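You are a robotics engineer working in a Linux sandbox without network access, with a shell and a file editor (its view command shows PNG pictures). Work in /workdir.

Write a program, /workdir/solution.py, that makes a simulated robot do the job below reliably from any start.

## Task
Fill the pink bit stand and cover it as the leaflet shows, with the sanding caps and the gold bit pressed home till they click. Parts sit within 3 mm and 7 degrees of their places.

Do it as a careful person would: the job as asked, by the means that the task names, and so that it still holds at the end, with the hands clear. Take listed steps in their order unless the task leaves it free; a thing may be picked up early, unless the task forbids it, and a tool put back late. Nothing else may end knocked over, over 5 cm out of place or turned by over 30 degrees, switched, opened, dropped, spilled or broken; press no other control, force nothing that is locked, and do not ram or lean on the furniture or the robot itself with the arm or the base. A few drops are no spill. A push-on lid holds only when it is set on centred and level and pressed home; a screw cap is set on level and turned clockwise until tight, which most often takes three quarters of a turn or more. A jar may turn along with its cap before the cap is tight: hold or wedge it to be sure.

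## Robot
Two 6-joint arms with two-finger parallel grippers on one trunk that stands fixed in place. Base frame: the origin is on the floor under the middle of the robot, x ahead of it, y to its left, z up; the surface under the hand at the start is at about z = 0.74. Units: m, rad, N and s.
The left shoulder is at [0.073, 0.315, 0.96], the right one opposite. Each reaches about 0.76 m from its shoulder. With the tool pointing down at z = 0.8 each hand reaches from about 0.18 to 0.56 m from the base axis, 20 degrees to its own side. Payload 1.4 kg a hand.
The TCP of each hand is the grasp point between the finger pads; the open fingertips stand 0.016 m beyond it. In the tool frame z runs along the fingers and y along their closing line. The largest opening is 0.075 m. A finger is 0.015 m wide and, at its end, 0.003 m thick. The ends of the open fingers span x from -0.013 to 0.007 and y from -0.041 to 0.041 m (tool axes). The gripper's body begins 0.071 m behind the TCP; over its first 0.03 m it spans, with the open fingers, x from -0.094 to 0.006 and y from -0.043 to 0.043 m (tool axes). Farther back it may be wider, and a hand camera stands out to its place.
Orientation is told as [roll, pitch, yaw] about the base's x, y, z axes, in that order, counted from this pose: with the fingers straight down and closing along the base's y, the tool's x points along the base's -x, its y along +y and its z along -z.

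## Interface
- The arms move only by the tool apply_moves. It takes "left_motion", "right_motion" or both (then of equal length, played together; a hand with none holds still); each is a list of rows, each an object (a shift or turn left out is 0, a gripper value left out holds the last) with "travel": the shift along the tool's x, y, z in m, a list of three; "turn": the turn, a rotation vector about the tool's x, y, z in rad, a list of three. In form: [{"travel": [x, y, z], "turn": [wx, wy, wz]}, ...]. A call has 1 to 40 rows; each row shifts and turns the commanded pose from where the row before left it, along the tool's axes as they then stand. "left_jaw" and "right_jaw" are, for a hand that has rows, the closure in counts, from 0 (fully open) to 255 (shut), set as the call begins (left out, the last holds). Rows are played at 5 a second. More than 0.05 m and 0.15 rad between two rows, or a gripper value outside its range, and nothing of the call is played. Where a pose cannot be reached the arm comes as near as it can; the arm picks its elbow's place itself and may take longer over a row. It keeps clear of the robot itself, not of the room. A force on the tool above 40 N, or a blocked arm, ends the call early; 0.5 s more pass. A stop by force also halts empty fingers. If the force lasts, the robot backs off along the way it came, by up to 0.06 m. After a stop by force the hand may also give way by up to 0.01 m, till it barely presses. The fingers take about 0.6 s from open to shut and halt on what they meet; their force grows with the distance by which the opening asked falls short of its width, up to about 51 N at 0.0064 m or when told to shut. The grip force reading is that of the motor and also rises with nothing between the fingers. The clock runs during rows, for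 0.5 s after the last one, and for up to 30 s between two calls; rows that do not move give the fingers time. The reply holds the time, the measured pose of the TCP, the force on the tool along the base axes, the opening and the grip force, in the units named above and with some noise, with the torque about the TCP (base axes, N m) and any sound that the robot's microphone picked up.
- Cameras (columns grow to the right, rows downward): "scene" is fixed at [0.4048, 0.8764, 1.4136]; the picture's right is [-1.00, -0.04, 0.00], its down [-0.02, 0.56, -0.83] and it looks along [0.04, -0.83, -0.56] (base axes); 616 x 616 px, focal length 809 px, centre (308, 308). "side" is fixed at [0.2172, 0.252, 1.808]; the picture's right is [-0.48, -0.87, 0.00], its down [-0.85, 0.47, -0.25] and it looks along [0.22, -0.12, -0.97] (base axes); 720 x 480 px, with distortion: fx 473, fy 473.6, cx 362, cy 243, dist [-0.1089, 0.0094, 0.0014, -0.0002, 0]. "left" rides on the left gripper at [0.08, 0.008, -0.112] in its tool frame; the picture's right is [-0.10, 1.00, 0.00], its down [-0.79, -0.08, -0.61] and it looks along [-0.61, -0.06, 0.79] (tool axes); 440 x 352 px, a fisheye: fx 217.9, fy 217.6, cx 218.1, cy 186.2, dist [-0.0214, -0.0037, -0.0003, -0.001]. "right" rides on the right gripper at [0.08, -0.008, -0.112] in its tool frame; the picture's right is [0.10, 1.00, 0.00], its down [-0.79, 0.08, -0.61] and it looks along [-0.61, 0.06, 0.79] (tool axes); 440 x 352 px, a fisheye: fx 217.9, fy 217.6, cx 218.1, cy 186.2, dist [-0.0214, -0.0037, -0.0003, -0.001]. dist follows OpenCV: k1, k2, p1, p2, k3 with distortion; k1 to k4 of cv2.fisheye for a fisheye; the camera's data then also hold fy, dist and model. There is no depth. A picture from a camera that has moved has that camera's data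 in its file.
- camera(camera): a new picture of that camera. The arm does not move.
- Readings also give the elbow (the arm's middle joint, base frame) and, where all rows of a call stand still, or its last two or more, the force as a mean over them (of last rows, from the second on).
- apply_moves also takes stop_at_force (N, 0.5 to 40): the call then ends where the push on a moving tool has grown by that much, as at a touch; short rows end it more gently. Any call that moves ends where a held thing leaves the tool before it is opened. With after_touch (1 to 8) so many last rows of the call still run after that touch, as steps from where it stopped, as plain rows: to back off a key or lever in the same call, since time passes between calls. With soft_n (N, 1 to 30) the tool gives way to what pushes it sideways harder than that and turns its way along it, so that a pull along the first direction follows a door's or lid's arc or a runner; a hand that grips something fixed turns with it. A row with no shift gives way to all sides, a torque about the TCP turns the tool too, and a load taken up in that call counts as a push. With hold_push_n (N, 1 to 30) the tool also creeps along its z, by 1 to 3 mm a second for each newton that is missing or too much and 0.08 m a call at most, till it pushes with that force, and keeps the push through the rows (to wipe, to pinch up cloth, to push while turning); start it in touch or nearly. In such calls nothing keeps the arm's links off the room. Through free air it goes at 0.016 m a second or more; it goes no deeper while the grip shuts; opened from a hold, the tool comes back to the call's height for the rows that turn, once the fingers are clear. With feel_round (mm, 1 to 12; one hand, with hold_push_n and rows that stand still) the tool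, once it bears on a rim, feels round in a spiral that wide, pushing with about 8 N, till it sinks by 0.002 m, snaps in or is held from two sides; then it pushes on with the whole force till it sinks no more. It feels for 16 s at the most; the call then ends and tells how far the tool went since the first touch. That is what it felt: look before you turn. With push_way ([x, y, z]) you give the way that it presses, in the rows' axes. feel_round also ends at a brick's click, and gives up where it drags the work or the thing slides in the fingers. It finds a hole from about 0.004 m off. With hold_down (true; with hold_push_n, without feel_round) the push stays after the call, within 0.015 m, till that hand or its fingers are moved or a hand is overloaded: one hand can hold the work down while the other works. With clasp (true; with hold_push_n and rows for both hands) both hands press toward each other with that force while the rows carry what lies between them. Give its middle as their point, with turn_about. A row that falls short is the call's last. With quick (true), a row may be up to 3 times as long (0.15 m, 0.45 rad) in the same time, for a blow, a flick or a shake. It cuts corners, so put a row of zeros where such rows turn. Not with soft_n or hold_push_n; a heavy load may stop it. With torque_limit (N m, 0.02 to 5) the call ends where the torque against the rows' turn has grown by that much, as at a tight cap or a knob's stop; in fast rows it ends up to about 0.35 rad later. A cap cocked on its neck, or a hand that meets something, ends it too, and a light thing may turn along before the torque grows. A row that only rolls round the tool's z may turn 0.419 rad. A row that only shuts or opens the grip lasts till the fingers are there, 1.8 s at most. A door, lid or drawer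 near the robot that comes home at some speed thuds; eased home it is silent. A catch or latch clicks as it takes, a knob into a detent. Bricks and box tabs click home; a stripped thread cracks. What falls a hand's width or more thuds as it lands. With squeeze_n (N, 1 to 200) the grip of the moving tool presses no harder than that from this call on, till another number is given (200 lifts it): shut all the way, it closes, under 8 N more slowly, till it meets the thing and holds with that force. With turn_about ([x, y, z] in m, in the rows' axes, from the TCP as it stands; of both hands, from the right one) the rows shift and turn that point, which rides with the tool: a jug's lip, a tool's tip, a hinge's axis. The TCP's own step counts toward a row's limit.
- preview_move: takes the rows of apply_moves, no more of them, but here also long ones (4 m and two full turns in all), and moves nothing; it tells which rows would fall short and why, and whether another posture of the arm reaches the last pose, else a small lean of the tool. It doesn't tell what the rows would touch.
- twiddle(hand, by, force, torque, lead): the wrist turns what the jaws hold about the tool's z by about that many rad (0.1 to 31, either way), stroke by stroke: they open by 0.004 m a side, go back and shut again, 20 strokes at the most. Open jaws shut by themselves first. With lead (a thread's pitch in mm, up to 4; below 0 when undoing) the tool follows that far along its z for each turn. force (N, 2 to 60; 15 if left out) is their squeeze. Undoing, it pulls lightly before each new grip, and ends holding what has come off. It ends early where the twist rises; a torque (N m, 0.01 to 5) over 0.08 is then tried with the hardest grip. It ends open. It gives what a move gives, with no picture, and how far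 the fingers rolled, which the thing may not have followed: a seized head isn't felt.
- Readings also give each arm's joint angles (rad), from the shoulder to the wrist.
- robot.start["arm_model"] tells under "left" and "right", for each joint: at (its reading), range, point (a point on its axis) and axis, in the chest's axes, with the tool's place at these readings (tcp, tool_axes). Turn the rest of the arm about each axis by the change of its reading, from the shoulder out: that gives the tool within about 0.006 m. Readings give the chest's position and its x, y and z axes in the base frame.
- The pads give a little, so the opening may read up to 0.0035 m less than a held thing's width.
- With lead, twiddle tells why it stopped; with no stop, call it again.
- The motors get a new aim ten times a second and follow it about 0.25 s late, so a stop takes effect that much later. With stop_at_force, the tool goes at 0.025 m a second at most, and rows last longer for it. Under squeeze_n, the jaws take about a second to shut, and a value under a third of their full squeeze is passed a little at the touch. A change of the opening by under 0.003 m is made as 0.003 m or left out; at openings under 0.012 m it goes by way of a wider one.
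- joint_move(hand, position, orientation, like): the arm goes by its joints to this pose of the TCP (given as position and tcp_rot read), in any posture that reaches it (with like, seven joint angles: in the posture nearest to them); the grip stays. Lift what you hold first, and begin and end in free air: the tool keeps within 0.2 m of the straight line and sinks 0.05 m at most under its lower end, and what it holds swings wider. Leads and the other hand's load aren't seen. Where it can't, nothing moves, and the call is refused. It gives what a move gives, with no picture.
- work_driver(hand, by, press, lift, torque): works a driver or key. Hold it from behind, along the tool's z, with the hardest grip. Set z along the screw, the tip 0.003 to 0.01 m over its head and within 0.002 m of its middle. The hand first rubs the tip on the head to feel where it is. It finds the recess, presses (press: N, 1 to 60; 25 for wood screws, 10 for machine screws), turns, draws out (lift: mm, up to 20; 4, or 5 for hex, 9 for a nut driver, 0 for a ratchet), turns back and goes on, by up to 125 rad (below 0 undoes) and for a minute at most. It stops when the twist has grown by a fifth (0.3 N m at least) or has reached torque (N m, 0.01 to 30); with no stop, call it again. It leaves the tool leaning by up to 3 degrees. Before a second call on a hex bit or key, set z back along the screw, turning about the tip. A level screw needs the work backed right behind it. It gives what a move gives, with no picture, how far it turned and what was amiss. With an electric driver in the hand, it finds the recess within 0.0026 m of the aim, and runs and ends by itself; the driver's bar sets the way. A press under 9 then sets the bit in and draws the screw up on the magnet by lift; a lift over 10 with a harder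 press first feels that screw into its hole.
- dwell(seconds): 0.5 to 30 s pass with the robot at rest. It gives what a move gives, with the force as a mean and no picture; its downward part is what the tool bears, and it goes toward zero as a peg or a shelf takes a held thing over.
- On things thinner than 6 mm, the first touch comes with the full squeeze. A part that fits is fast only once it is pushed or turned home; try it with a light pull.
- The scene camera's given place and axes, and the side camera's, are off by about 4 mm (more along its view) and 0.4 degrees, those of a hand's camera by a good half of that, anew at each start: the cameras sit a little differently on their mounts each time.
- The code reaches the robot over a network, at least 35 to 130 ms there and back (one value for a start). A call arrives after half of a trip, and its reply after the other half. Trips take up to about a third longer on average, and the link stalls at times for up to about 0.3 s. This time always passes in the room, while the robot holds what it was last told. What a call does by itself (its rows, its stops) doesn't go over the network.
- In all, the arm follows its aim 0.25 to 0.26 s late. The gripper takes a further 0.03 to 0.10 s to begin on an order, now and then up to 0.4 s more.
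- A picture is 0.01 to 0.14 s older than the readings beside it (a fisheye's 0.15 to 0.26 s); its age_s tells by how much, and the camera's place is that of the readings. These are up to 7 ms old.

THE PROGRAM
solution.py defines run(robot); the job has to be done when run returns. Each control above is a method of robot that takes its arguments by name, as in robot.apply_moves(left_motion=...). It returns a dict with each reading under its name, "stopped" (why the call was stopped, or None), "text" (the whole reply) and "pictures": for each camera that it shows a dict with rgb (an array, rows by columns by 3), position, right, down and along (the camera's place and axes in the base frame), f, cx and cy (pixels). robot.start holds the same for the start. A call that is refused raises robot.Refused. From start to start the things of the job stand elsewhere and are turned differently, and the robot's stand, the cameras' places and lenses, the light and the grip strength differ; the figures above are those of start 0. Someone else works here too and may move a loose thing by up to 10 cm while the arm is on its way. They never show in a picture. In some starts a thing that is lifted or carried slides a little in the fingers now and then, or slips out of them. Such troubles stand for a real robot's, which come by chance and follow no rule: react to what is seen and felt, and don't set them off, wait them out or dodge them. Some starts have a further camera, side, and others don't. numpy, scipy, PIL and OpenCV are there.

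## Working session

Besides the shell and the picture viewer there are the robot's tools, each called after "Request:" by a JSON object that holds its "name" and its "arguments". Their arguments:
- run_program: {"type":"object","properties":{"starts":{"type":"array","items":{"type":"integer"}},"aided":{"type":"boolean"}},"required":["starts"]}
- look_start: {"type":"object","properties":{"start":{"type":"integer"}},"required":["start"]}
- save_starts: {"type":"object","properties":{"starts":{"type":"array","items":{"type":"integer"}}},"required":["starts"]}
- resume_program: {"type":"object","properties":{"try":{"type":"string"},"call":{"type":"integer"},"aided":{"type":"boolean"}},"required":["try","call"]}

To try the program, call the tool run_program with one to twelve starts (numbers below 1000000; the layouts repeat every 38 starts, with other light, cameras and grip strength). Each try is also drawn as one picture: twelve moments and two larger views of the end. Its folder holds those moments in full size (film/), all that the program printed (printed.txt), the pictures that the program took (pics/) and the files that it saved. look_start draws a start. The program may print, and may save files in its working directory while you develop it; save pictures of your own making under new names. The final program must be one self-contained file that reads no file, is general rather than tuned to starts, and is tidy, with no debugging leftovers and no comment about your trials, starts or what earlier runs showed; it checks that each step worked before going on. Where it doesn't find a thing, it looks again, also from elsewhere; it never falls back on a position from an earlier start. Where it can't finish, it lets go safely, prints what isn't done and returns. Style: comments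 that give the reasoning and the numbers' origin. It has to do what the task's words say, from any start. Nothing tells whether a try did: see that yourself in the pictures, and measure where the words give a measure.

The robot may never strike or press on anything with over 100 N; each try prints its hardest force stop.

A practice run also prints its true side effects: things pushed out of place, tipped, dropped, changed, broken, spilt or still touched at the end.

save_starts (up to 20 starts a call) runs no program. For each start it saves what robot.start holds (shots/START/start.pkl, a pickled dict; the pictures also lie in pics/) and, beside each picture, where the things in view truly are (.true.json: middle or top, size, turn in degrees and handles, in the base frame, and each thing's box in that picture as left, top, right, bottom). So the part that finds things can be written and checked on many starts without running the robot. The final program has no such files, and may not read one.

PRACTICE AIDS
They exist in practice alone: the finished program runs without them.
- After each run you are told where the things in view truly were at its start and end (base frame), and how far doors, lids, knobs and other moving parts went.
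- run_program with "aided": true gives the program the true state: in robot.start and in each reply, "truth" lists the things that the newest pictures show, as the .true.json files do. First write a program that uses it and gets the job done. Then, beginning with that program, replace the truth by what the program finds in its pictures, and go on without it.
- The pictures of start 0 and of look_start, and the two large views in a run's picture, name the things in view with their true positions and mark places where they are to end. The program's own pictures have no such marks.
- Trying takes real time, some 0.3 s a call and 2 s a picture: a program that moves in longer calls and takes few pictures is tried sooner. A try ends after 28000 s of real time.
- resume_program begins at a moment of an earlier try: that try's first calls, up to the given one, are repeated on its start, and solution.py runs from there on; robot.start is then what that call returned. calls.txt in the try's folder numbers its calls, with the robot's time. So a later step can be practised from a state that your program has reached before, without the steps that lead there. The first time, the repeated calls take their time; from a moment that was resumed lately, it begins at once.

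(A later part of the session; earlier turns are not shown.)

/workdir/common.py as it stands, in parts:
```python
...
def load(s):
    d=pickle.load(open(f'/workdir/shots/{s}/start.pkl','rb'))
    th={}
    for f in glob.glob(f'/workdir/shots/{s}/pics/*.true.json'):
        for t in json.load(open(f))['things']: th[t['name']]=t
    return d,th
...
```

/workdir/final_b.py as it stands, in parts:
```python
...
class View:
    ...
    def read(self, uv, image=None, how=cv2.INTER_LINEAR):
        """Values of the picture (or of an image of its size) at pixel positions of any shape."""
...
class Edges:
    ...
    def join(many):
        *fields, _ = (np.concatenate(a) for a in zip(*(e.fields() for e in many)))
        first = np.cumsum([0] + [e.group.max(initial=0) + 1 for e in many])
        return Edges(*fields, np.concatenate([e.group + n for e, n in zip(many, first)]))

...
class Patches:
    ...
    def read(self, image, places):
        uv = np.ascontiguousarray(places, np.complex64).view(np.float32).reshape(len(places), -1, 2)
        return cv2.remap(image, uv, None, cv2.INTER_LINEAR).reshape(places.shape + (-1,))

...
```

```bash
cd /workdir; cat > t_draws.py <<'E'
import glob,re,numpy as np
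for f in sorted(glob.glob('runs/04[78]_start*/log.txt')+glob.glob('runs/05[5-9]_start*/log.txt')+glob.glob('runs/06*_start*/log.txt')):
    L=open(f).read().splitlines(); cur=None; out=[]
    for l in L:
        if l.startswith('take'): cur=dict(name=' '.join(l.split()[1:3]),rows=[],pin=None,slant=re.search(r'slant (-?\d+)',l).group(1),z=re.search(r'z (\[.*?\])',l).group(1),fail=''); out.append(cur)
        elif l.startswith('pin ') and cur: cur['pin']=l.split()[1]
        elif l.startswith('draw t') and cur:
            m=re.search(r'draw t (\d+) ahead (\S+) drawn (\S+) F (\[.*?\]) pin (\S+) op (\S+) tilt (\S+) true (\[.*?\]|None) (\S+)',l)
            if m and m.group(8)!='None': cur['rows'].append([float(m.group(1)),float(m.group(2)),float(m.group(3)),*eval(m.group(4)),*(np.array(eval(m.group(8)))*1000),float(m.group(9))])
        elif 'SETBACK' in l and cur and cur['rows'] and not cur['fail'] and not cur.get('g'): cur['fail']=l[14:70]
        elif ('gauge' in l or l.startswith('=====')) and cur: cur['g']=1
    for c in out:
        if c['rows']:
            R=np.array(c['rows']); low=R[R[:,8]-R[0,8]<14]
            print(f[5:-8].ljust(14),c['name'].ljust(14),'pin',c['pin'],'sl',c['slant'],'n',len(R),'nstuck',len(low),'rise %.0f'%(R[-1,8]-R[0,8]),'drawn %.0f'%R[-1,2],'drift',(low[-1,6:8]-R[0,6:8]).round(),'tilt %d/%d'%(R[0,9],low[:,9].max()),'Fmin %.0f'%R[:,5].min(),'lift %.0f'%R[:,1].max(),'at',R[0,6:8].round(),c['fail'][-30:])
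E
python t_draws.py; python - <<'E'
import pickle,glob
d=pickle.load(open(sorted(glob.glob('/workdir/shots/*/start.pkl'))[0],'rb')); print([k for k in d]); print(d['text'])
E
grep -ln "joint_move" *.py | head
```

```text
047_start1000  green left     pin 0.35 sl 4 n 2 nstuck 2 rise 5 drawn 2 drift [-2.  0.] tilt 4/4 Fmin -5 lift 0 at [498. 233.] ped in row 2 (left hand): the 
047_start1000  green left     pin 0.35 sl 10 n 7 nstuck 7 rise 0 drawn 3 drift [-7.  4.] tilt 0/4 Fmin -7 lift 1 at [498. 237.] ped in row 11 (left hand): the
047_start1000  green left     pin 0.3 sl -7 n 47 nstuck 21 rise 39 drawn 41 drift [-11.   0.] tilt 1/2 Fmin -2 lift 1 at [494. 233.] 
047_start1000  small mandrel  pin 0.14 sl -6 n 18 nstuck 7 rise 43 drawn 44 drift [0. 1.] tilt 3/3 Fmin -2 lift 1 at [573. 225.] 
047_start1000  purple left    pin 0.17 sl 7 n 18 nstuck 7 rise 41 drawn 42 drift [0. 0.] tilt 3/3 Fmin -2 lift 1 at [541. 212.] 
047_start1001  purple left    pin 0.12 sl -10 n 31 nstuck 24 rise 38 drawn 40 drift [1. 6.] tilt 0/1 Fmin -13 lift 2 at [489. 229.] 
047_start1002  white left     pin 0.14 sl -18 n 26 nstuck 24 rise 32 drawn 41 drift [-11.   1.] tilt 0/1 Fmin -12 lift 3 at [538. 259.] 
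048_start1140  orange left    pin 0.13 sl 3 n 10 nstuck 10 rise 0 drawn 11 drift [17.  8.] tilt 3/5 Fmin -7 lift 2 at [502. 316.] ped in row 12 (left hand): the
048_start1140  orange left    pin 0.15 sl -0 n 3 nstuck 3 rise -1 drawn 2 drift [3. 4.] tilt 2/2 Fmin -2 lift 0 at [517. 327.] ped in row 35 (left hand): the
048_start1140  orange left    pin 0.33 sl 8 n 3 nstuck 3 rise 0 drawn 3 drift [7. 4.] tilt 2/6 Fmin -0 lift 0 at [525. 347.] ped in row 20 (left hand): the
048_start1140  orange left    pin 0.27 sl -6 n 139 nstuck 36 rise 32 drawn 41 drift [0. 1.] tilt 1/6 Fmin -5 lift 7 at [540. 357.] 
048_start1142  green left     pin 0.17 sl 20 n 29 nstuck 21 rise 40 drawn 41 drift [-3.  6.] tilt 0/1 Fmin -12 lift 3 at [495. 180.] 
048_start1143  orange left    pin 0.14 sl -10 n 3 nstuck 3 rise 2 drawn 6 drift [ 3. -8.] tilt 11/11 Fmin -6 lift 0 at [462. 261.] ped in row 15 (left hand): the
048_start1143  orange left    pin 0.16 sl -8 n 32 nstuck 12 rise 45 drawn 41 drift [4. 8.] tilt 4/8 Fmin -8 lift 2 at [459. 245.] 
048_start1143  red left       pin 0.17 sl 25 n 18 nstuck 7 rise 41 drawn 41 drift [0. 0.] tilt 0/0 Fmin -2 lift 0 at [455. 174.] 
048_start1144  medium mandrel pin 0.09 sl 34 n 19 nstuck 6 rise 42 drawn 40 drift [0. 1.] tilt 6/6 Fmin -2 lift 3 at [541. 203.] 
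048_start1145  purple left    pin 0.15 sl 25 n 21 nstuck 20 rise 14 drawn 25 drift [-11.   5.] tilt 3/4 Fmin -11 lift 2 at [500. 203.]  pull does not free the purple
048_start1145  purple left    pin 0.12 sl 25 n 10 nstuck 10 rise 3 drawn 3 drift [-2.  4.] tilt 1/1 Fmin -10 lift 2 at [492. 213.] ped in row 2 (left hand): the 
048_start1146  green left     pin 0.15 sl -3 n 29 nstuck 19 rise 40 drawn 42 drift [6. 4.] tilt 0/2 Fmin -12 lift 4 at [489. 171.] 
048_start1146  yellow left    pin 0.18 sl -3 n 30 nstuck 21 rise 41 drawn 41 drift [0. 1.] tilt 0/1 Fmin -13 lift 3 at [488. 228.] 
048_start1150  purple left    pin 0.13 sl 3 n 30 nstuck 21 rise 37 drawn 41 drift [ 2. -1.] tilt 3/3 Fmin -12 lift 3 at [503. 285.] 
048_start1152  green left     pin 0.34 sl 0 n 9 nstuck 9 rise 10 drawn 10 drift [2. 3.] tilt 0/3 Fmin -8 lift 6 at [492. 236.] ped in row 7 (left hand): the 
048_start1152  green left     pin 0.34 sl 12 n 47 nstuck 29 rise 34 drawn 41 drift [-5.  3.] tilt 0/3 Fmin -8 lift 2 at [486. 233.] 
048_start1152  yellow left    pin 0.22 sl 8 n 36 nstuck 13 rise 42 drawn 42 drift [0. 0.] tilt 2/3 Fmin -1 lift 0 at [546. 291.] 
048_start1152  purple left    pin 0.18 sl 6 n 18 nstuck 6 rise 43 drawn 44 drift [ 0. -1.] tilt 1/1 Fmin -2 lift -0 at [539. 268.] 
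048_start1153  purple left    pin 0.12 sl -10 n 33 nstuck 24 rise 41 drawn 42 drift [0. 2.] tilt 1/1 Fmin -13 lift 2 at [476. 242.] 
048_start1154  white left     pin 0.14 sl -19 n 27 nstuck 24 rise 34 drawn 40 drift [-7.  6.] tilt 0/1 Fmin -13 lift 4 at [542. 262.] 
048_start1160  medium mandrel pin 0.17 sl -0 n 39 nstuck 17 rise 41 drawn 42 drift [ 7. -6.] tilt 0/7 Fmin -10 lift 7 at [456. 193.] 
048_start1161  green left     pin 0.18 sl 0 n 20 nstuck 9 rise 41 drawn 42 drift [-4.  5.] tilt 1/3 Fmin -8 lift 6 at [447. 207.] 
048_start1161  white left     pin 0.17 sl 25 n 31 nstuck 12 rise 34 drawn 40 drift [1. 0.] tilt 3/3 Fmin -3 lift 0 at [408. 217.] 
055_start2000  large mandrel  pin 0.12 sl -0 n 38 nstuck 14 rise 43 drawn 42 drift [0. 0.] tilt 2/2 Fmin -2 lift 2 at [489. 345.] 
055_start2002  large mandrel  pin 0.11 sl 25 n 25 nstuck 12 rise 39 drawn 41 drift [-4.  1.] tilt 3/3 Fmin -12 lift 6 at [472. 245.] 
055_start2002  purple left    pin 0.12 sl -10 n 19 nstuck 7 rise 43 drawn 43 drift [-2.  0.] tilt 13/16 Fmin -3 lift 1 at [519. 214.] 
055_start2004  blue left      pin 0.17 sl -15 n 26 nstuck 19 rise 35 drawn 41 drift [0. 3.] tilt 1/5 Fmin -12 lift 5 at [475. 241.] 
055_start2004  pink left      pin 0.19 sl 1 n 30 nstuck 22 rise 40 drawn 41 drift [6. 4.] tilt 4/4 Fmin -13 lift 2 at [465. 161.] 
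055_start2007  white left     pin 0.24 sl 30 n 30 nstuck 19 rise 39 drawn 42 drift [-11.   2.] tilt 0/1 Fmin -13 lift 6 at [504. 153.] 
055_start2009  white left     pin 0.18 sl 30 n 30 nstuck 18 rise 40 drawn 42 drift [-14.   8.] tilt 0/2 Fmin -12 lift 6 at [454. 216.] 
055_start2010  green left     pin 0.16 sl 25 n 28 nstuck 18 rise 43 drawn 43 drift [-1. -1.] tilt 1/1 Fmin -13 lift 3 at [486. 176.] 
055_start2011  blue left      pin 0.32 sl 0 n 6 nstuck 6 rise 9 drawn 5 drift [ 4. -5.] tilt 0/8 Fmin -4 lift 7 at [521. 343.] ped in row 12 (left hand): the
055_start2011  blue left      pin 0.29 sl 0 n 14 nstuck 14 rise 6 drawn 24 drift [3. 6.] tilt 3/12 Fmin -4 lift 0 at [533. 341.] ped in row 12 (left hand): the
055_start2011  blue left      pin 0.35 sl 7 n 1 nstuck 1 rise 0 drawn -0 drift [0. 0.] tilt 46/46 Fmin 1 lift 0 at [549. 356.] ped in row 25 (left hand): the
['stopped', 'text', 'time_s', 'left_position', 'left_tcp_rot', 'left_contact_force', 'left_torque', 'left_opening', 'left_grip_force', 'left_joint angles', 'left_elbow', 'right_position', 'right_tcp_rot', 'right_contact_force', 'right_torque', 'right_opening', 'right_grip_force', 'right_joint angles', 'right_elbow', 'chest position', 'chest axes', 'pictures', 'arm_model']
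time_s: 0.0
left_position: [0.2021, 0.5167, 0.9628]
left_tcp_rot: [0.011, 0.004, 0.002]
left_contact_force: [0.4, 0.6, 0.2]
left_torque: [0.02, -0.02, 0.03]
left_opening: 0.075
left_grip_force: 0.0
left_joint angles: [-0.857, 0.049, 0.0, 1.845, 1.241, 1.58, -0.855]
left_elbow: [0.082, 0.3249, 1.224]
right_position: [0.2721, -0.0188, 0.9636]
right_tcp_rot: [-0.004, 0.003, 0.002]
right_contact_force: [0.0, 0.6, -0.3]
right_torque: [0.0, -0.02, 0.0]
right_opening: 0.075
right_grip_force: 0.1
right_joint angles: [0.833, 0.428, 0.0, 1.37, 1.349, 1.571, 0.831]
right_elbow: [0.147, -0.204, 1.1999]
chest position: [-0.0002, 0.0, 0.9601]
chest axes: [[1.0, 0.0, 0.0], [0.0, 1.0, 0.0], [0.0, 0.0, 1.0]]
```

```bash
cd /workdir; wc -l src/*.py; cat src/f_rig.py
```

```text
   265 src/a_base.py
   162 src/b_arm.py
   314 src/c_marks.py
   185 src/d_track.py
   104 src/e_room.py
   258 src/f_rig.py
   343 src/g_parts.py
   287 src/h_plan.py
   135 src/i_gauge.py
   465 src/j_scene.py
   669 src/k_job.py
  3187 total
from e_room import *


# ---------------------------------------------------------------- moving and looking

class Setback(Exception):
    """A step did not work; the job takes stock and tries again."""


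def attempt(action, *args):
    """Do something; returns whether it worked."""
    try:
        action(*args)
        return True
    except Setback as setback:
        print("Setback:", setback)
        DEV.log("!!!!! SETBACK", setback)  #DEV
        return False


def persist(action, *args):
    return any(attempt(action, *args) for _ in range(3))


NO_LOAD = np.zeros((0, 4))
# Out at the side, where a hand is in nobody's way.
PARKED = {hand: placed(tool_axes(side * 10 * DEG, 20 * DEG), np.array([0.27, side * 0.45, 0.96]))
          for hand, side in (("left", 1), ("right", -1))}
FIRM, GENTLE = 200, 25             # squeezes in N: no limit, and what a thin cap bears
TRAVEL_ROOM = 0.02                 # the tool cuts corners by about this much at full speed


def hand_clouds(pose, opening):
    """A hand as convex pieces: each finger in two (its flare is hollow), then the boxes."""
    points = hand_points(opening)
    fingers, boxes = points[:-27 * len(HAND_BOXES)], points[-27 * len(HAND_BOXES):]
    pieces = [fingers[(side * fingers[:, 1] > 0) & part]
              for side in (-1, 1) for part in (fingers[:, 2] > -0.034, fingers[:, 2] < -0.03)]
    return [carry(pose, p) for p in pieces + np.split(boxes, len(HAND_BOXES))]


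def ball_cloud(balls):
    corners = unit(np.array(np.meshgrid(*[(-1, 0, 1)] * 3)).reshape(3, -1).T)
    return (balls[:, None, :3] + balls[:, None, 3:] * corners).reshape(-1, 3)


class Rig:
    """Both arms. Poses are true ones, in the world's frame; only the rows go by the motors' readings."""

    def __init__(self, robot):
        self.robot, self.reply = robot, robot.start
        self.tracker = Tracker()
        self.arms = self.tracker.arms
        self.aim = {hand: reading_pose(self.reply, hand) for hand in HANDS}     # what is commanded
        self.q = {hand: self.arms[hand].read_angles(self.aim[hand]) for hand in HANDS}
        self.gain = {hand: np.ones(3) for hand in HANDS}
        self.clicks = 0                    # how many have been heard
        for hand in HANDS:
            self.arms[hand].mount = inverse(self.aim[hand]) @ View(hand, robot.start["pictures"][hand]).told
        self.tracker.apply(0)

    def pose(self, hand):
        return self.arms[hand].pose(self.q[hand])

    def opening(self, hand):
        return max(round(self.reply[hand + "_opening"], 4), 1e-4)

    def play(self, hand, postures, hold=1, jaw=None, **options):
        """Command the postures, one to a row, and stay at the last one for some more rows."""
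        arm = self.arms[hand]
        poses = [arm.read_pose(limited(q, arm.read_angles(self.aim[hand]))) for q in postures]
        poses += (poses or [self.aim[hand]])[-1:] * hold
        if jaw is not None:
            options[hand + "_jaw"] = int(round(255 * (1 - min(jaw / WIDE_OPEN, 1))))
        for first in range(0, len(poses), 40):
            chain = [self.aim[hand]] + poses[first:first + 40]
            steps = [twist(inverse(a) @ b) for a, b in zip(chain, chain[1:])]
            rows = [{"travel": s[:3].tolist(), "turn": s[3:].tolist()} for s in steps]
            try:
                self.reply = self.robot.apply_moves(**{hand + "_motion": rows}, **options)
            except self.robot.Refused as refusal:
                raise Setback(f"a move was refused: {refusal}")
            self.aim[hand] = chain[-1]
            self.clicks += sum(line.startswith("heard") and ("snap" in line or "click" in line)
                               for line in self.reply["text"].splitlines())
            for h in HANDS:
                q = self.arms[h].read_angles(reading_pose(self.reply, h))
                self.tracker.joints_turned(h, q - self.q[h])
                self.q[h] = q
            trouble = self.reply["stopped"] or ("out of reach" in self.reply["text"] and "out of reach")
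            if trouble:                      # the robot then goes on from where it is; a stop holds both arms
                for h in HANDS if self.reply["stopped"] else [hand]:
                    self.aim[h] = reading_pose(self.reply, h)
                if len(postures) or self.reply["stopped"]:
                    raise Setback(f"the {hand} arm stopped: {trouble}")

    def push(self, hand):
        """The upward force on the tool; the joints' friction is in it."""
        return self.reply[hand + "_contact_force"][2]

    def jaws(self, hand, opening, **options):
        self.play(hand, [], hold=3, jaw=opening, **options)

    def shut(self, hand, force, rows=5):
        """Even the jolt of the jaws' touch may stop the call, which is then repeated."""
        persist(lambda: self.play(hand, [], hold=rows, jaw=0, squeeze_n=force))
        DEV.log("  shut", force, self.opening(hand) / MM, self.reply[hand + "_grip_force"], self.reply[hand + "_contact_force"], "t", self.reply["time_s"])  #DEV

    def grasp(self, hand, force):
        """Shut the jaws and return how wide they stay. They first close slowly, which gives the soft arm
        time to centre itself on the thing. On a thin one they may leave out the small step from there
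        to the full squeeze of some 50 N, and then need a run-up."""
        self.shut(hand, 6, rows=9)
        self.shut(hand, force)
        if not self.empty(hand) and self.reply[hand + "_grip_force"] < min(force, 50) / 2:
            self.jaws(hand, self.opening(hand) + 4 * MM)
            self.shut(hand, force)
        return self.opening(hand)

    def empty(self, hand):
        """Shut jaws read 0.1 mm. They may also stop 1 mm short, as wide as on a shank, but without force."""
        return self.opening(hand) < (0.5 * MM if self.reply[hand + "_grip_force"] > 2 else 2 * MM)

    def follow(self, hand, path, pace=0.04, **options):
        """Play a finely drawn path, slowly at both ends. What the command is ahead of the arm (its
        sag and friction) is kept, so that the tool does not jump at the start."""
        arm = self.arms[hand]
        path = path + arm.read_angles(self.aim[hand]) - self.q[hand]
        poses = arm.read_pose(path)
        # A row may hold 0.05 m and 0.15 rad, so a radian counts as a third of a metre.
        way = np.cumsum([0] + [max(d, a / 3) for d, a in map(gap, poses, poses[1:])])
        marks = [0]
        while marks[-1] < way[-1] or len(marks) < 2:
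            marks.append(marks[-1] + min(pace, 0.01 + 0.8 * marks[-1], 0.005 + 0.6 * (way[-1] - marks[-1])))
        self.play(hand, np.stack([np.interp(marks[1:], way, joint) for joint in path.T], 1), **options)

    def straight(self, hand, start, goal):
        """Postures along the straight line between two poses."""
        d, a = gap(start, goal)
        steps = np.linspace(0, 1, int(max(d / 0.01, a / 0.05)) + 2)
        return self.arms[hand].angles(np.array([blend(start, goal, t) for t in steps]))

    def move(self, hand, step, pace=0.02, **options):
        """Shift the tool in a straight line. It keeps the orientation that the soft wrist gives it."""
        path = self.straight(hand, self.pose(hand), shifted(self.pose(hand), step))
        if leeway(path).min() < min(leeway(path[0]), 0.02) - 0.02:
            raise Setback("a straight move is out of reach")
        self.follow(hand, path, pace, **options)

    def bring(self, hand, origin, goal, pace=0.02):
        """Take a point of the tool straight to a place."""
        self.move(hand, goal - carry(self.pose(hand), origin), pace)

    def rise(self, hand, height):
        """Go straight up, as far as the arm can."""
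        path = self.straight(hand, self.pose(hand), shifted(self.pose(hand), UP * height))
        free = leeway(path) > min(leeway(path[0]), 0.04) - 0.02
        self.follow(hand, path[:np.cumprod(free).sum()], 0.02)

    def ease(self, hand, aim):
        """Take the command back to where it was before a push. It may be 0.1 m ahead of the soft arm then,
        and the tool would drag on what it presses if it set off any other way."""
        d, a = gap(self.aim[hand], aim)
        ends = self.arms[hand].read_angles(np.array([self.aim[hand], aim]))
        self.play(hand, np.linspace(*ends, int(max(d / 0.008, a / 0.04)) + 2)[1:])

    def settle(self, hand, origin, goal, within=0.7 * MM, tries=4):
        """Correct until a point of the tool is at the goal; returns what is still missing. Friction
        leaves some 0.6 mm at random after each move, so a full correction would only chase that."""
        for left in range(tries, -1, -1):
            miss = goal - carry(self.pose(hand), origin)
            if norm(miss) < within or not left:
                return miss
            step = 0.8 * miss * min(1, 0.012 / norm(miss))
            self.play(hand, [self.arms[hand].read_angles(shifted(self.aim[hand], step))], hold=0)

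    def align(self, hand, goal, origin):
        """Go to a pose nearby, correcting the tool's turn as well as the place of a point of it."""
        for _ in range(4):
            self.follow(hand, self.straight(hand, self.pose(hand), goal), 0.015, hold=0)
            if gap(self.pose(hand), goal)[1] < 0.25 * DEG:
                break
        self.settle(hand, origin, carry(goal, origin), 0.5 * MM)

    def room_for(self, hand, postures, room, opening, load=NO_LOAD):
        """Least distance of the hand and its load (balls in the tool's frame) from anything."""
        poses = self.arms[hand].pose(postures)
        other = arm_balls(self.arms[OTHER[hand]], self.q[OTHER[hand]])
        least = [room.clearance(poses, opening), height_of_hand(poses, opening),
                 ball_gap(arm_balls(self.arms[hand], postures), other)]
        if len(load):
            centres = carry_all(poses, load[:, :3])
            least.append((np.minimum(room.distance(centres), centres[..., 2] - TABLE) - load[:, 3]).min(1))
        return np.min(least, 0)

    def travel(self, hand, goal, room, load=NO_LOAD, jaw=None):
        """Go to a pose by the joints: directly if that is clear, else over the top or by the side."""
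        arm, ends = self.arms[hand], (self.pose(hand), goal)
        opening = round(max(self.opening(hand), jaw or 0), 3)
        DEV.aim(self, hand)  #DEV
        routes = []
        for via in ([], [arm.angles(PARKED[hand])]):
            for lift in (0, 0.03, 0.06, 0.1, 0.15):
                lines = (self.straight(hand, M, shifted(M, UP * np.clip(0.98 - M[2, 3], 0, lift))) for M in ends)
                # Where the wrist can bend no further the tool swings out, and still gains height.
                up, down = (limited(line, line[0]) for line in lines)
                corners = [up[-1], *via, down[-1]]
                legs = [np.linspace(a, b, int(np.abs(b - a).max() / 0.04) + 2) for a, b in zip(corners, corners[1:])]
                path = np.concatenate([up, *legs, down[::-1]])
                clear = self.room_for(hand, path, room, opening, load)
                way = np.r_[0, np.cumsum(norm(np.diff(arm.pose(path)[:, :3, 3], axis=0)))]
                wanted = np.minimum(np.minimum(clear[0] + way / 4, clear[-1] + (way[-1] - way) / 4), TRAVEL_ROOM)
                wanted[:len(up) - 1], wanted[len(path) - len(down) + 1:] = wanted[0], wanted[-1]
                routes.append(((clear - wanted).min() - 0.02 * len(via), path))
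                if (clear - wanted).min() > -2 * MM:
                    return self.follow(hand, path, jaw=jaw, hold=2)
        short, path = max(routes, key=lambda route: route[0])
        if short < -0.8 * TRAVEL_ROOM:
            raise Setback("no clear way for the " + hand + " hand")
        self.follow(hand, path, pace=0.02, jaw=jaw, hold=2)

    def viewpoints(self, hand, target, room, distances):
        """Clear poses from which a hand's camera sees a point above its fingers: (poses, sight lines)."""
        arm = self.arms[hand]
        azimuth, tilt, distance = (a.ravel() for a in np.meshgrid(
            bearing(hand, target) + np.arange(-120, 121, 15) * DEG, np.arange(-35, 61, 12) * DEG, distances))
        # The nearer the point, the higher in the picture it has to be for the fingers to pass over it.
        rise = np.interp(distance, (0.13, 0.2), (36 * DEG, 22 * DEG))
        sight = np.stack([0 * rise, -np.sin(rise), np.cos(rise)], 1) * distance[:, None] @ arm.true_mount[:3, :3].T
        turns = tool_axes(azimuth, tilt)
        sight = np.einsum("nij,nj->ni", turns[:, :3, :3], sight)
        poses = placed(turns, target - sight, arm.true_mount[:3, 3])
        q = arm.angles(poses)
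        # With the elbow nearly straight, the joints' friction reads as a force that can stop a move.
        good = (leeway(q) > 0.12) & (q[:, 2] > LOW_LIMIT[2] + 0.33) & (poses[:, 0, 3] > 0.2)
        good[good] = self.room_for(hand, q[good], room, round(self.opening(hand), 3)) > 0.022
        return poses[good], sight[good]

    def picture(self, hand):
        """A picture of a hand's camera, less its own fingers."""
        view = View(hand, self.robot.camera(camera=hand)["pictures"][hand])
        if self.opening(hand) > WIDE_OPEN - MM:
            self.tracker.see_fingers(view, hand, self.q[hand])
        view.pose = self.tracker.camera(hand, self.q[hand])
        view = view.without(hand_clouds(self.pose(hand), self.opening(hand))[:6], 1)
        self.gain[hand] = view.balance(self.gain[hand])
        return view

    def look(self, hand, marks, covers=()):
        """Take a picture and learn from the landmarks in it. covers are clouds of things that hide them."""
        view, other = self.picture(hand), OTHER[hand]
        links = arm_balls(self.arms[other], self.q[other])[:6]
        view = view.without(hand_clouds(self.pose(other), self.opening(other)) + [ball_cloud(links)], 4)
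        bare = view.without(covers, 2)
        marks = sorted(marks, key=lambda name: -self.tracker.prominence(bare, name))
        view.marks = [name for name in marks if self.tracker.follow(bare, hand, self.q[hand], name)]
        view.pose = self.tracker.camera(hand, self.q[hand])
        return view
```

```bash
cd /workdir; cat devkit.py; cat build.py; cat brief.sh; cat exp_i.py
```

```text
"""dev only: logging object DEV, given the solution's globals"""
import os,pickle,time,copy,traceback,numpy as np,cv2
np.set_printoptions(precision=1,suppress=True,linewidth=200)
def key(n): return n.replace(' polisher','').replace(' brush bit','').replace(' felt bit','').replace('sanding ','').replace('drill ','').replace('clear dust ','').replace('bit ','')
class Spy:
    def __init__(s,robot,D): s.r=robot; s.D=D; s.Refused=robot.Refused; s.start=robot.start; s.n=0; s.note(robot.start)
    def note(s,r):
        if r.get('time_s',0)>s.D.cap: s.D.log('!!!!! SETBACK DEV CAP'); raise SystemExit
        for t in r.get('truth',[]): s.D.T[key(t['name'])]=t; s.D.Tn[key(t['name'])]=s.n
        odd=[l for l in r.get('text','').splitlines() if l.startswith(('heard','stopped'))]
        if 'out of reach' in r.get('text',''): s.D.log('   <<<',[l[:400] for l in r['text'].splitlines() if 'reach' in l])
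        if odd or r.get('stopped'): s.D.log('   <<',s.n,odd,r.get('stopped'))
        return r
    def camera(s,camera): s.n+=1; return s.note(s.r.camera(camera=camera))
    def apply_moves(s,**k): s.n+=1; return s.note(s.r.apply_moves(**k))
    def dwell(s,**k): s.n+=1; return s.note(s.r.dwell(**k))
class Dev:
    def __init__(s,G):
        s.cap=3900; s.G=G; s.f=open('log.txt','a'); s.T={}; s.Tn={}; s.k=0; s.X=None; s.job=None; os.makedirs('views',exist_ok=True)
        s.start=int(os.getcwd().split('start')[-1]) if 'start' in os.getcwd() else -1
    def wrap(s,robot): s.spy=Spy(robot,s); s.T0=dict(s.T); return s.spy
    def log(s,*a):
        a=[round(float(x),2) if isinstance(x,(float,np.floating)) else x for x in a]
        print(*a,file=s.f,flush=True)
    def save(s,v,tag,**extra):
        rig=s.job.rig; d=dict(v.__dict__); d.pop('rgb'); d['shared']={}; d['raw']=cv2.imencode('.png',v.raw)[1]; d['free']=cv2.imencode('.png',v.free)[1]
        d.update(gain=rig.gain[v.camera].copy(),poses={h:rig.pose(h) for h in rig.q},openings={h:rig.opening(h) for h in rig.q},bodies={n:rig.tracker.body(n) for n in rig.tracker.anchor},
                 tag=tag,truth=dict(s.T),X=s.world(),call=s.spy.n,parts={n:(p.centre,p.axis) for n,p in s.job.parts.items()},**extra)
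        s.k+=1; pickle.dump(d,open(f'views/{s.k:03d}.pkl','wb')); s.log(f'  [v{s.k} {tag} {v.camera[0]} {"".join(m[0] for m in v.marks)} call {s.spy.n}]')
    def view(s,v,scene): s.save(v,'look')
    def snap(s,hand,tag,scene): s.save(s.job.rig.picture(hand),tag)
    def world(s):
        G=s.G; T=s.job.tracker
        if 'stand' in s.T and 'stand' in T.anchor and (s.X is None or s.k<16):
            st=s.T['stand']; S=T.body('stand')
            c=[G['flat_frame'](*st['centre'][:2],st['yaw']*G['DEG']+k*np.pi)@G['frame'](None,(-0.0243,0,0)) for k in (0,1)]
            St=min(c,key=lambda M:G['gap'](M,S)[1]); s.X=G['flat_frame'](S[0,3],S[1,3],np.arctan2(S[1,0],S[0,0]))@G['inverse'](St)
        return s.X
    def true(s,name):
        if name not in s.T or s.world() is None: return None
        t=s.T[name]; y=np.radians(t['yaw']+90); tl=np.radians(t['tilt'])
        return s.G['carry'](s.X,t['centre']),s.X[:3,:3]@np.array([np.cos(y)*np.sin(tl),np.sin(y)*np.sin(tl),np.cos(tl)]),t
    def fit(s,part,fit,scene):
        t=s.true(part.name); e=''
        if t: e=f'err {(part.point(part.length/2)-t[0])*1000} tilt {t[2]["tilt"]}'
        s.log('  fit',part.name,f'm{fit.merit:.2f}',(part.centre*1000).round().astype(int).tolist(),part.axis.round(2).tolist(),e)
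    def plan(s,tag,part,p):
        if p.pose is None: return s.log(tag,part.name,'none')
        s.log(tag,part.name,p.hand,f'risk {p.risk:.2f} slant {s.G["slant_of"](p.held)*57.3:.0f} w {p.width*1000:.1f} open {p.opening*1000:.0f} z',p.pose[:3,2].round(2).tolist(),'foot',p.held[:3,3]*1000,'h',s.G['height_of_hand'](p.pose[None],p.opening)*1000)
    def gauge(s,view,fits,grip,width):
        if view is None: return s.log('  gauge: no fingers')
        s.save(view,'gauge',expected=grip.held,width=width,fits=[(a,M,p.name) for a,M,p in fits])
        for a,M,p in fits: s.log('  gauge',p.name,round(a,2),'foot shift',(M[:3,3]-grip.held[:3,3])*1000,'swing',round((s.G['slant_of'](M)-s.G['slant_of'](grip.held))*57.3))
    def truth(s,part,job,foot): return ''
    def cover(s,tag,job):
        t=s.true('cover'); C=job.tracker.body('cover'); e=''
        if t: e=f'err {(s.G["carry"](C,(0,0,0.0375))-t[0])*1000} yaw {(np.degrees(np.arctan2(C[1,0],C[0,0])-np.arctan2(s.X[1,0],s.X[0,0]))-t[2]["yaw"]+90)%180-90:.1f} tilt {np.degrees(s.G["angle"](C[:3,2],(0,0,1))):.1f}/{t[2]["tilt"]}'
        s.log('  cover',tag,(C[:3,3]*1000).round(1).tolist(),e)
    def draw(s,job,ahead,drawn,tray):
        rig=job.rig; h=job.grip.hand; t=s.T.get(job.part.name,{}); G=s.G
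        s.log('draw t',round(rig.reply['time_s']),'ahead',round(ahead*1000,1),'drawn',round(drawn*1000,1),'F',rig.reply[h+'_contact_force'],'pin',rig.push(G['OTHER'][h]),'op',rig.opening(h)*1000,'tilt',np.degrees(G['angle'](tray[:3,2],(0,0,1))),'true',t.get('centre'),t.get('tilt'),'ref',s.T.get('small mandrel',{}).get('centre'))
    def aim(s,rig,hand):
        d,a=s.G['gap'](rig.aim[hand],rig.arms[hand].read_pose(rig.q[hand]))
        if d>0.02 or a>0.09: s.log('  aim off',hand,round(d*1000),round(a*57.3,1))
import sys,glob,re
mode=sys.argv[1]; text=''
for f in sorted(glob.glob('/workdir/src/[a-z]_*.py')):
    t=open(f).read(); t=re.sub(r'^from [a-z]_\w+ import \*\n','',t,flags=re.M); text+=t
text=re.sub(r'\n{4,}','\n\n\n',text)
if mode=='final':
    text=''.join(l for l in text.splitlines(True) if '#DEV' not in l); assert 'DEV' not in text
else:
    text+='''

import sys; sys.path.insert(0,'/workdir')
import devkit,traceback,time
DEV=devkit.Dev(globals())
_run=run
def run(robot):
    t0=time.process_time()
    try: _run(DEV.wrap(robot))
    except SystemExit: pass
    except Exception: DEV.log(traceback.format_exc()); print(traceback.format_exc()[-200:])
    print('t',round(DEV.job.rig.reply['time_s']),'cpu',round(time.process_time()-t0),'calls',DEV.spy.n,'views',DEV.k)
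'''+''.join(a+'\n' for a in sys.argv[2:])
open('/workdir/solution.py','w').write(text); compile(text,'s','exec'); print(len(text.splitlines()),'lines')
#!/bin/bash
# brief.sh RUN : one line per attempt
awk '/^=====/{if(l)print l; l=$0; sub(/===== /,"",l); next} /^take/{l=l" | take "$2" "($3~/left|right/?substr($3,1,1)" r"$5" s"$7:substr($4,1,1)" r"$6" s"$8)} /^lay/{l=l" lay"} /^pin/{l=l" pin"$2} /^draw/{n++; d=$7} /^  gauge|^!!!!!|^lay/{if(n)l=l" draw"n":"d; n=0} /^poke/{l=l" p"} /^again/{l=l" AGAIN"} /^seat/{l=l" seat"} /snap|click/{l=l" CLICK"} /left the tool/{if($0~/<</)l=l" SLIP"} /^!!!!!/{s=$0; sub(/!!!!! SETBACK (the )?/,"",s); l=l" !"substr(s,1,44)} END{print l}' /workdir/runs/$1/log.txt
# dev experiment: resume at the end of a 048 run; put the tray back
import glob,pickle
_run0=_run
def _run(robot):
    st=dict(robot.start); st['pictures']={h:robot.camera(camera=h)['pictures'][h] for h in HANDS}; robot.start=st; DEV.cap=9000
    _run0(robot)
def work(self):
    fs=sorted(glob.glob(f'/workdir/runs/048_start{DEV.start}/views/*.pkl')); last=pickle.load(open(fs[-1],'rb')); sc=self.scene
    for n,M in last['bodies'].items(): self.tracker.place(n,M)
    for n,(c,a) in last['parts'].items(): self.parts[n].centre,self.parts[n].axis=c,a; self.parts[n].last=c
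    sc.tray_home=sc.surveyed=pickle.load(open(fs[15],'rb'))['bodies']['tray']; sc.marks=('stand','cover')
    for h in HANDS: sc.find_landmark('tray',h,jaw=WIDE_OPEN); sc.find_landmark('stand',h,jaw=WIDE_OPEN)
    for _ in range(10):
        DEV.log('TRAY',twist(inverse(sc.tray_home)@self.tracker.body('tray'))*(1000,1000,1000,57,57,57))
        if self.tray_astray() and not attempt(self.push_tray): persist(self.get_clear)
Job.work=work
```

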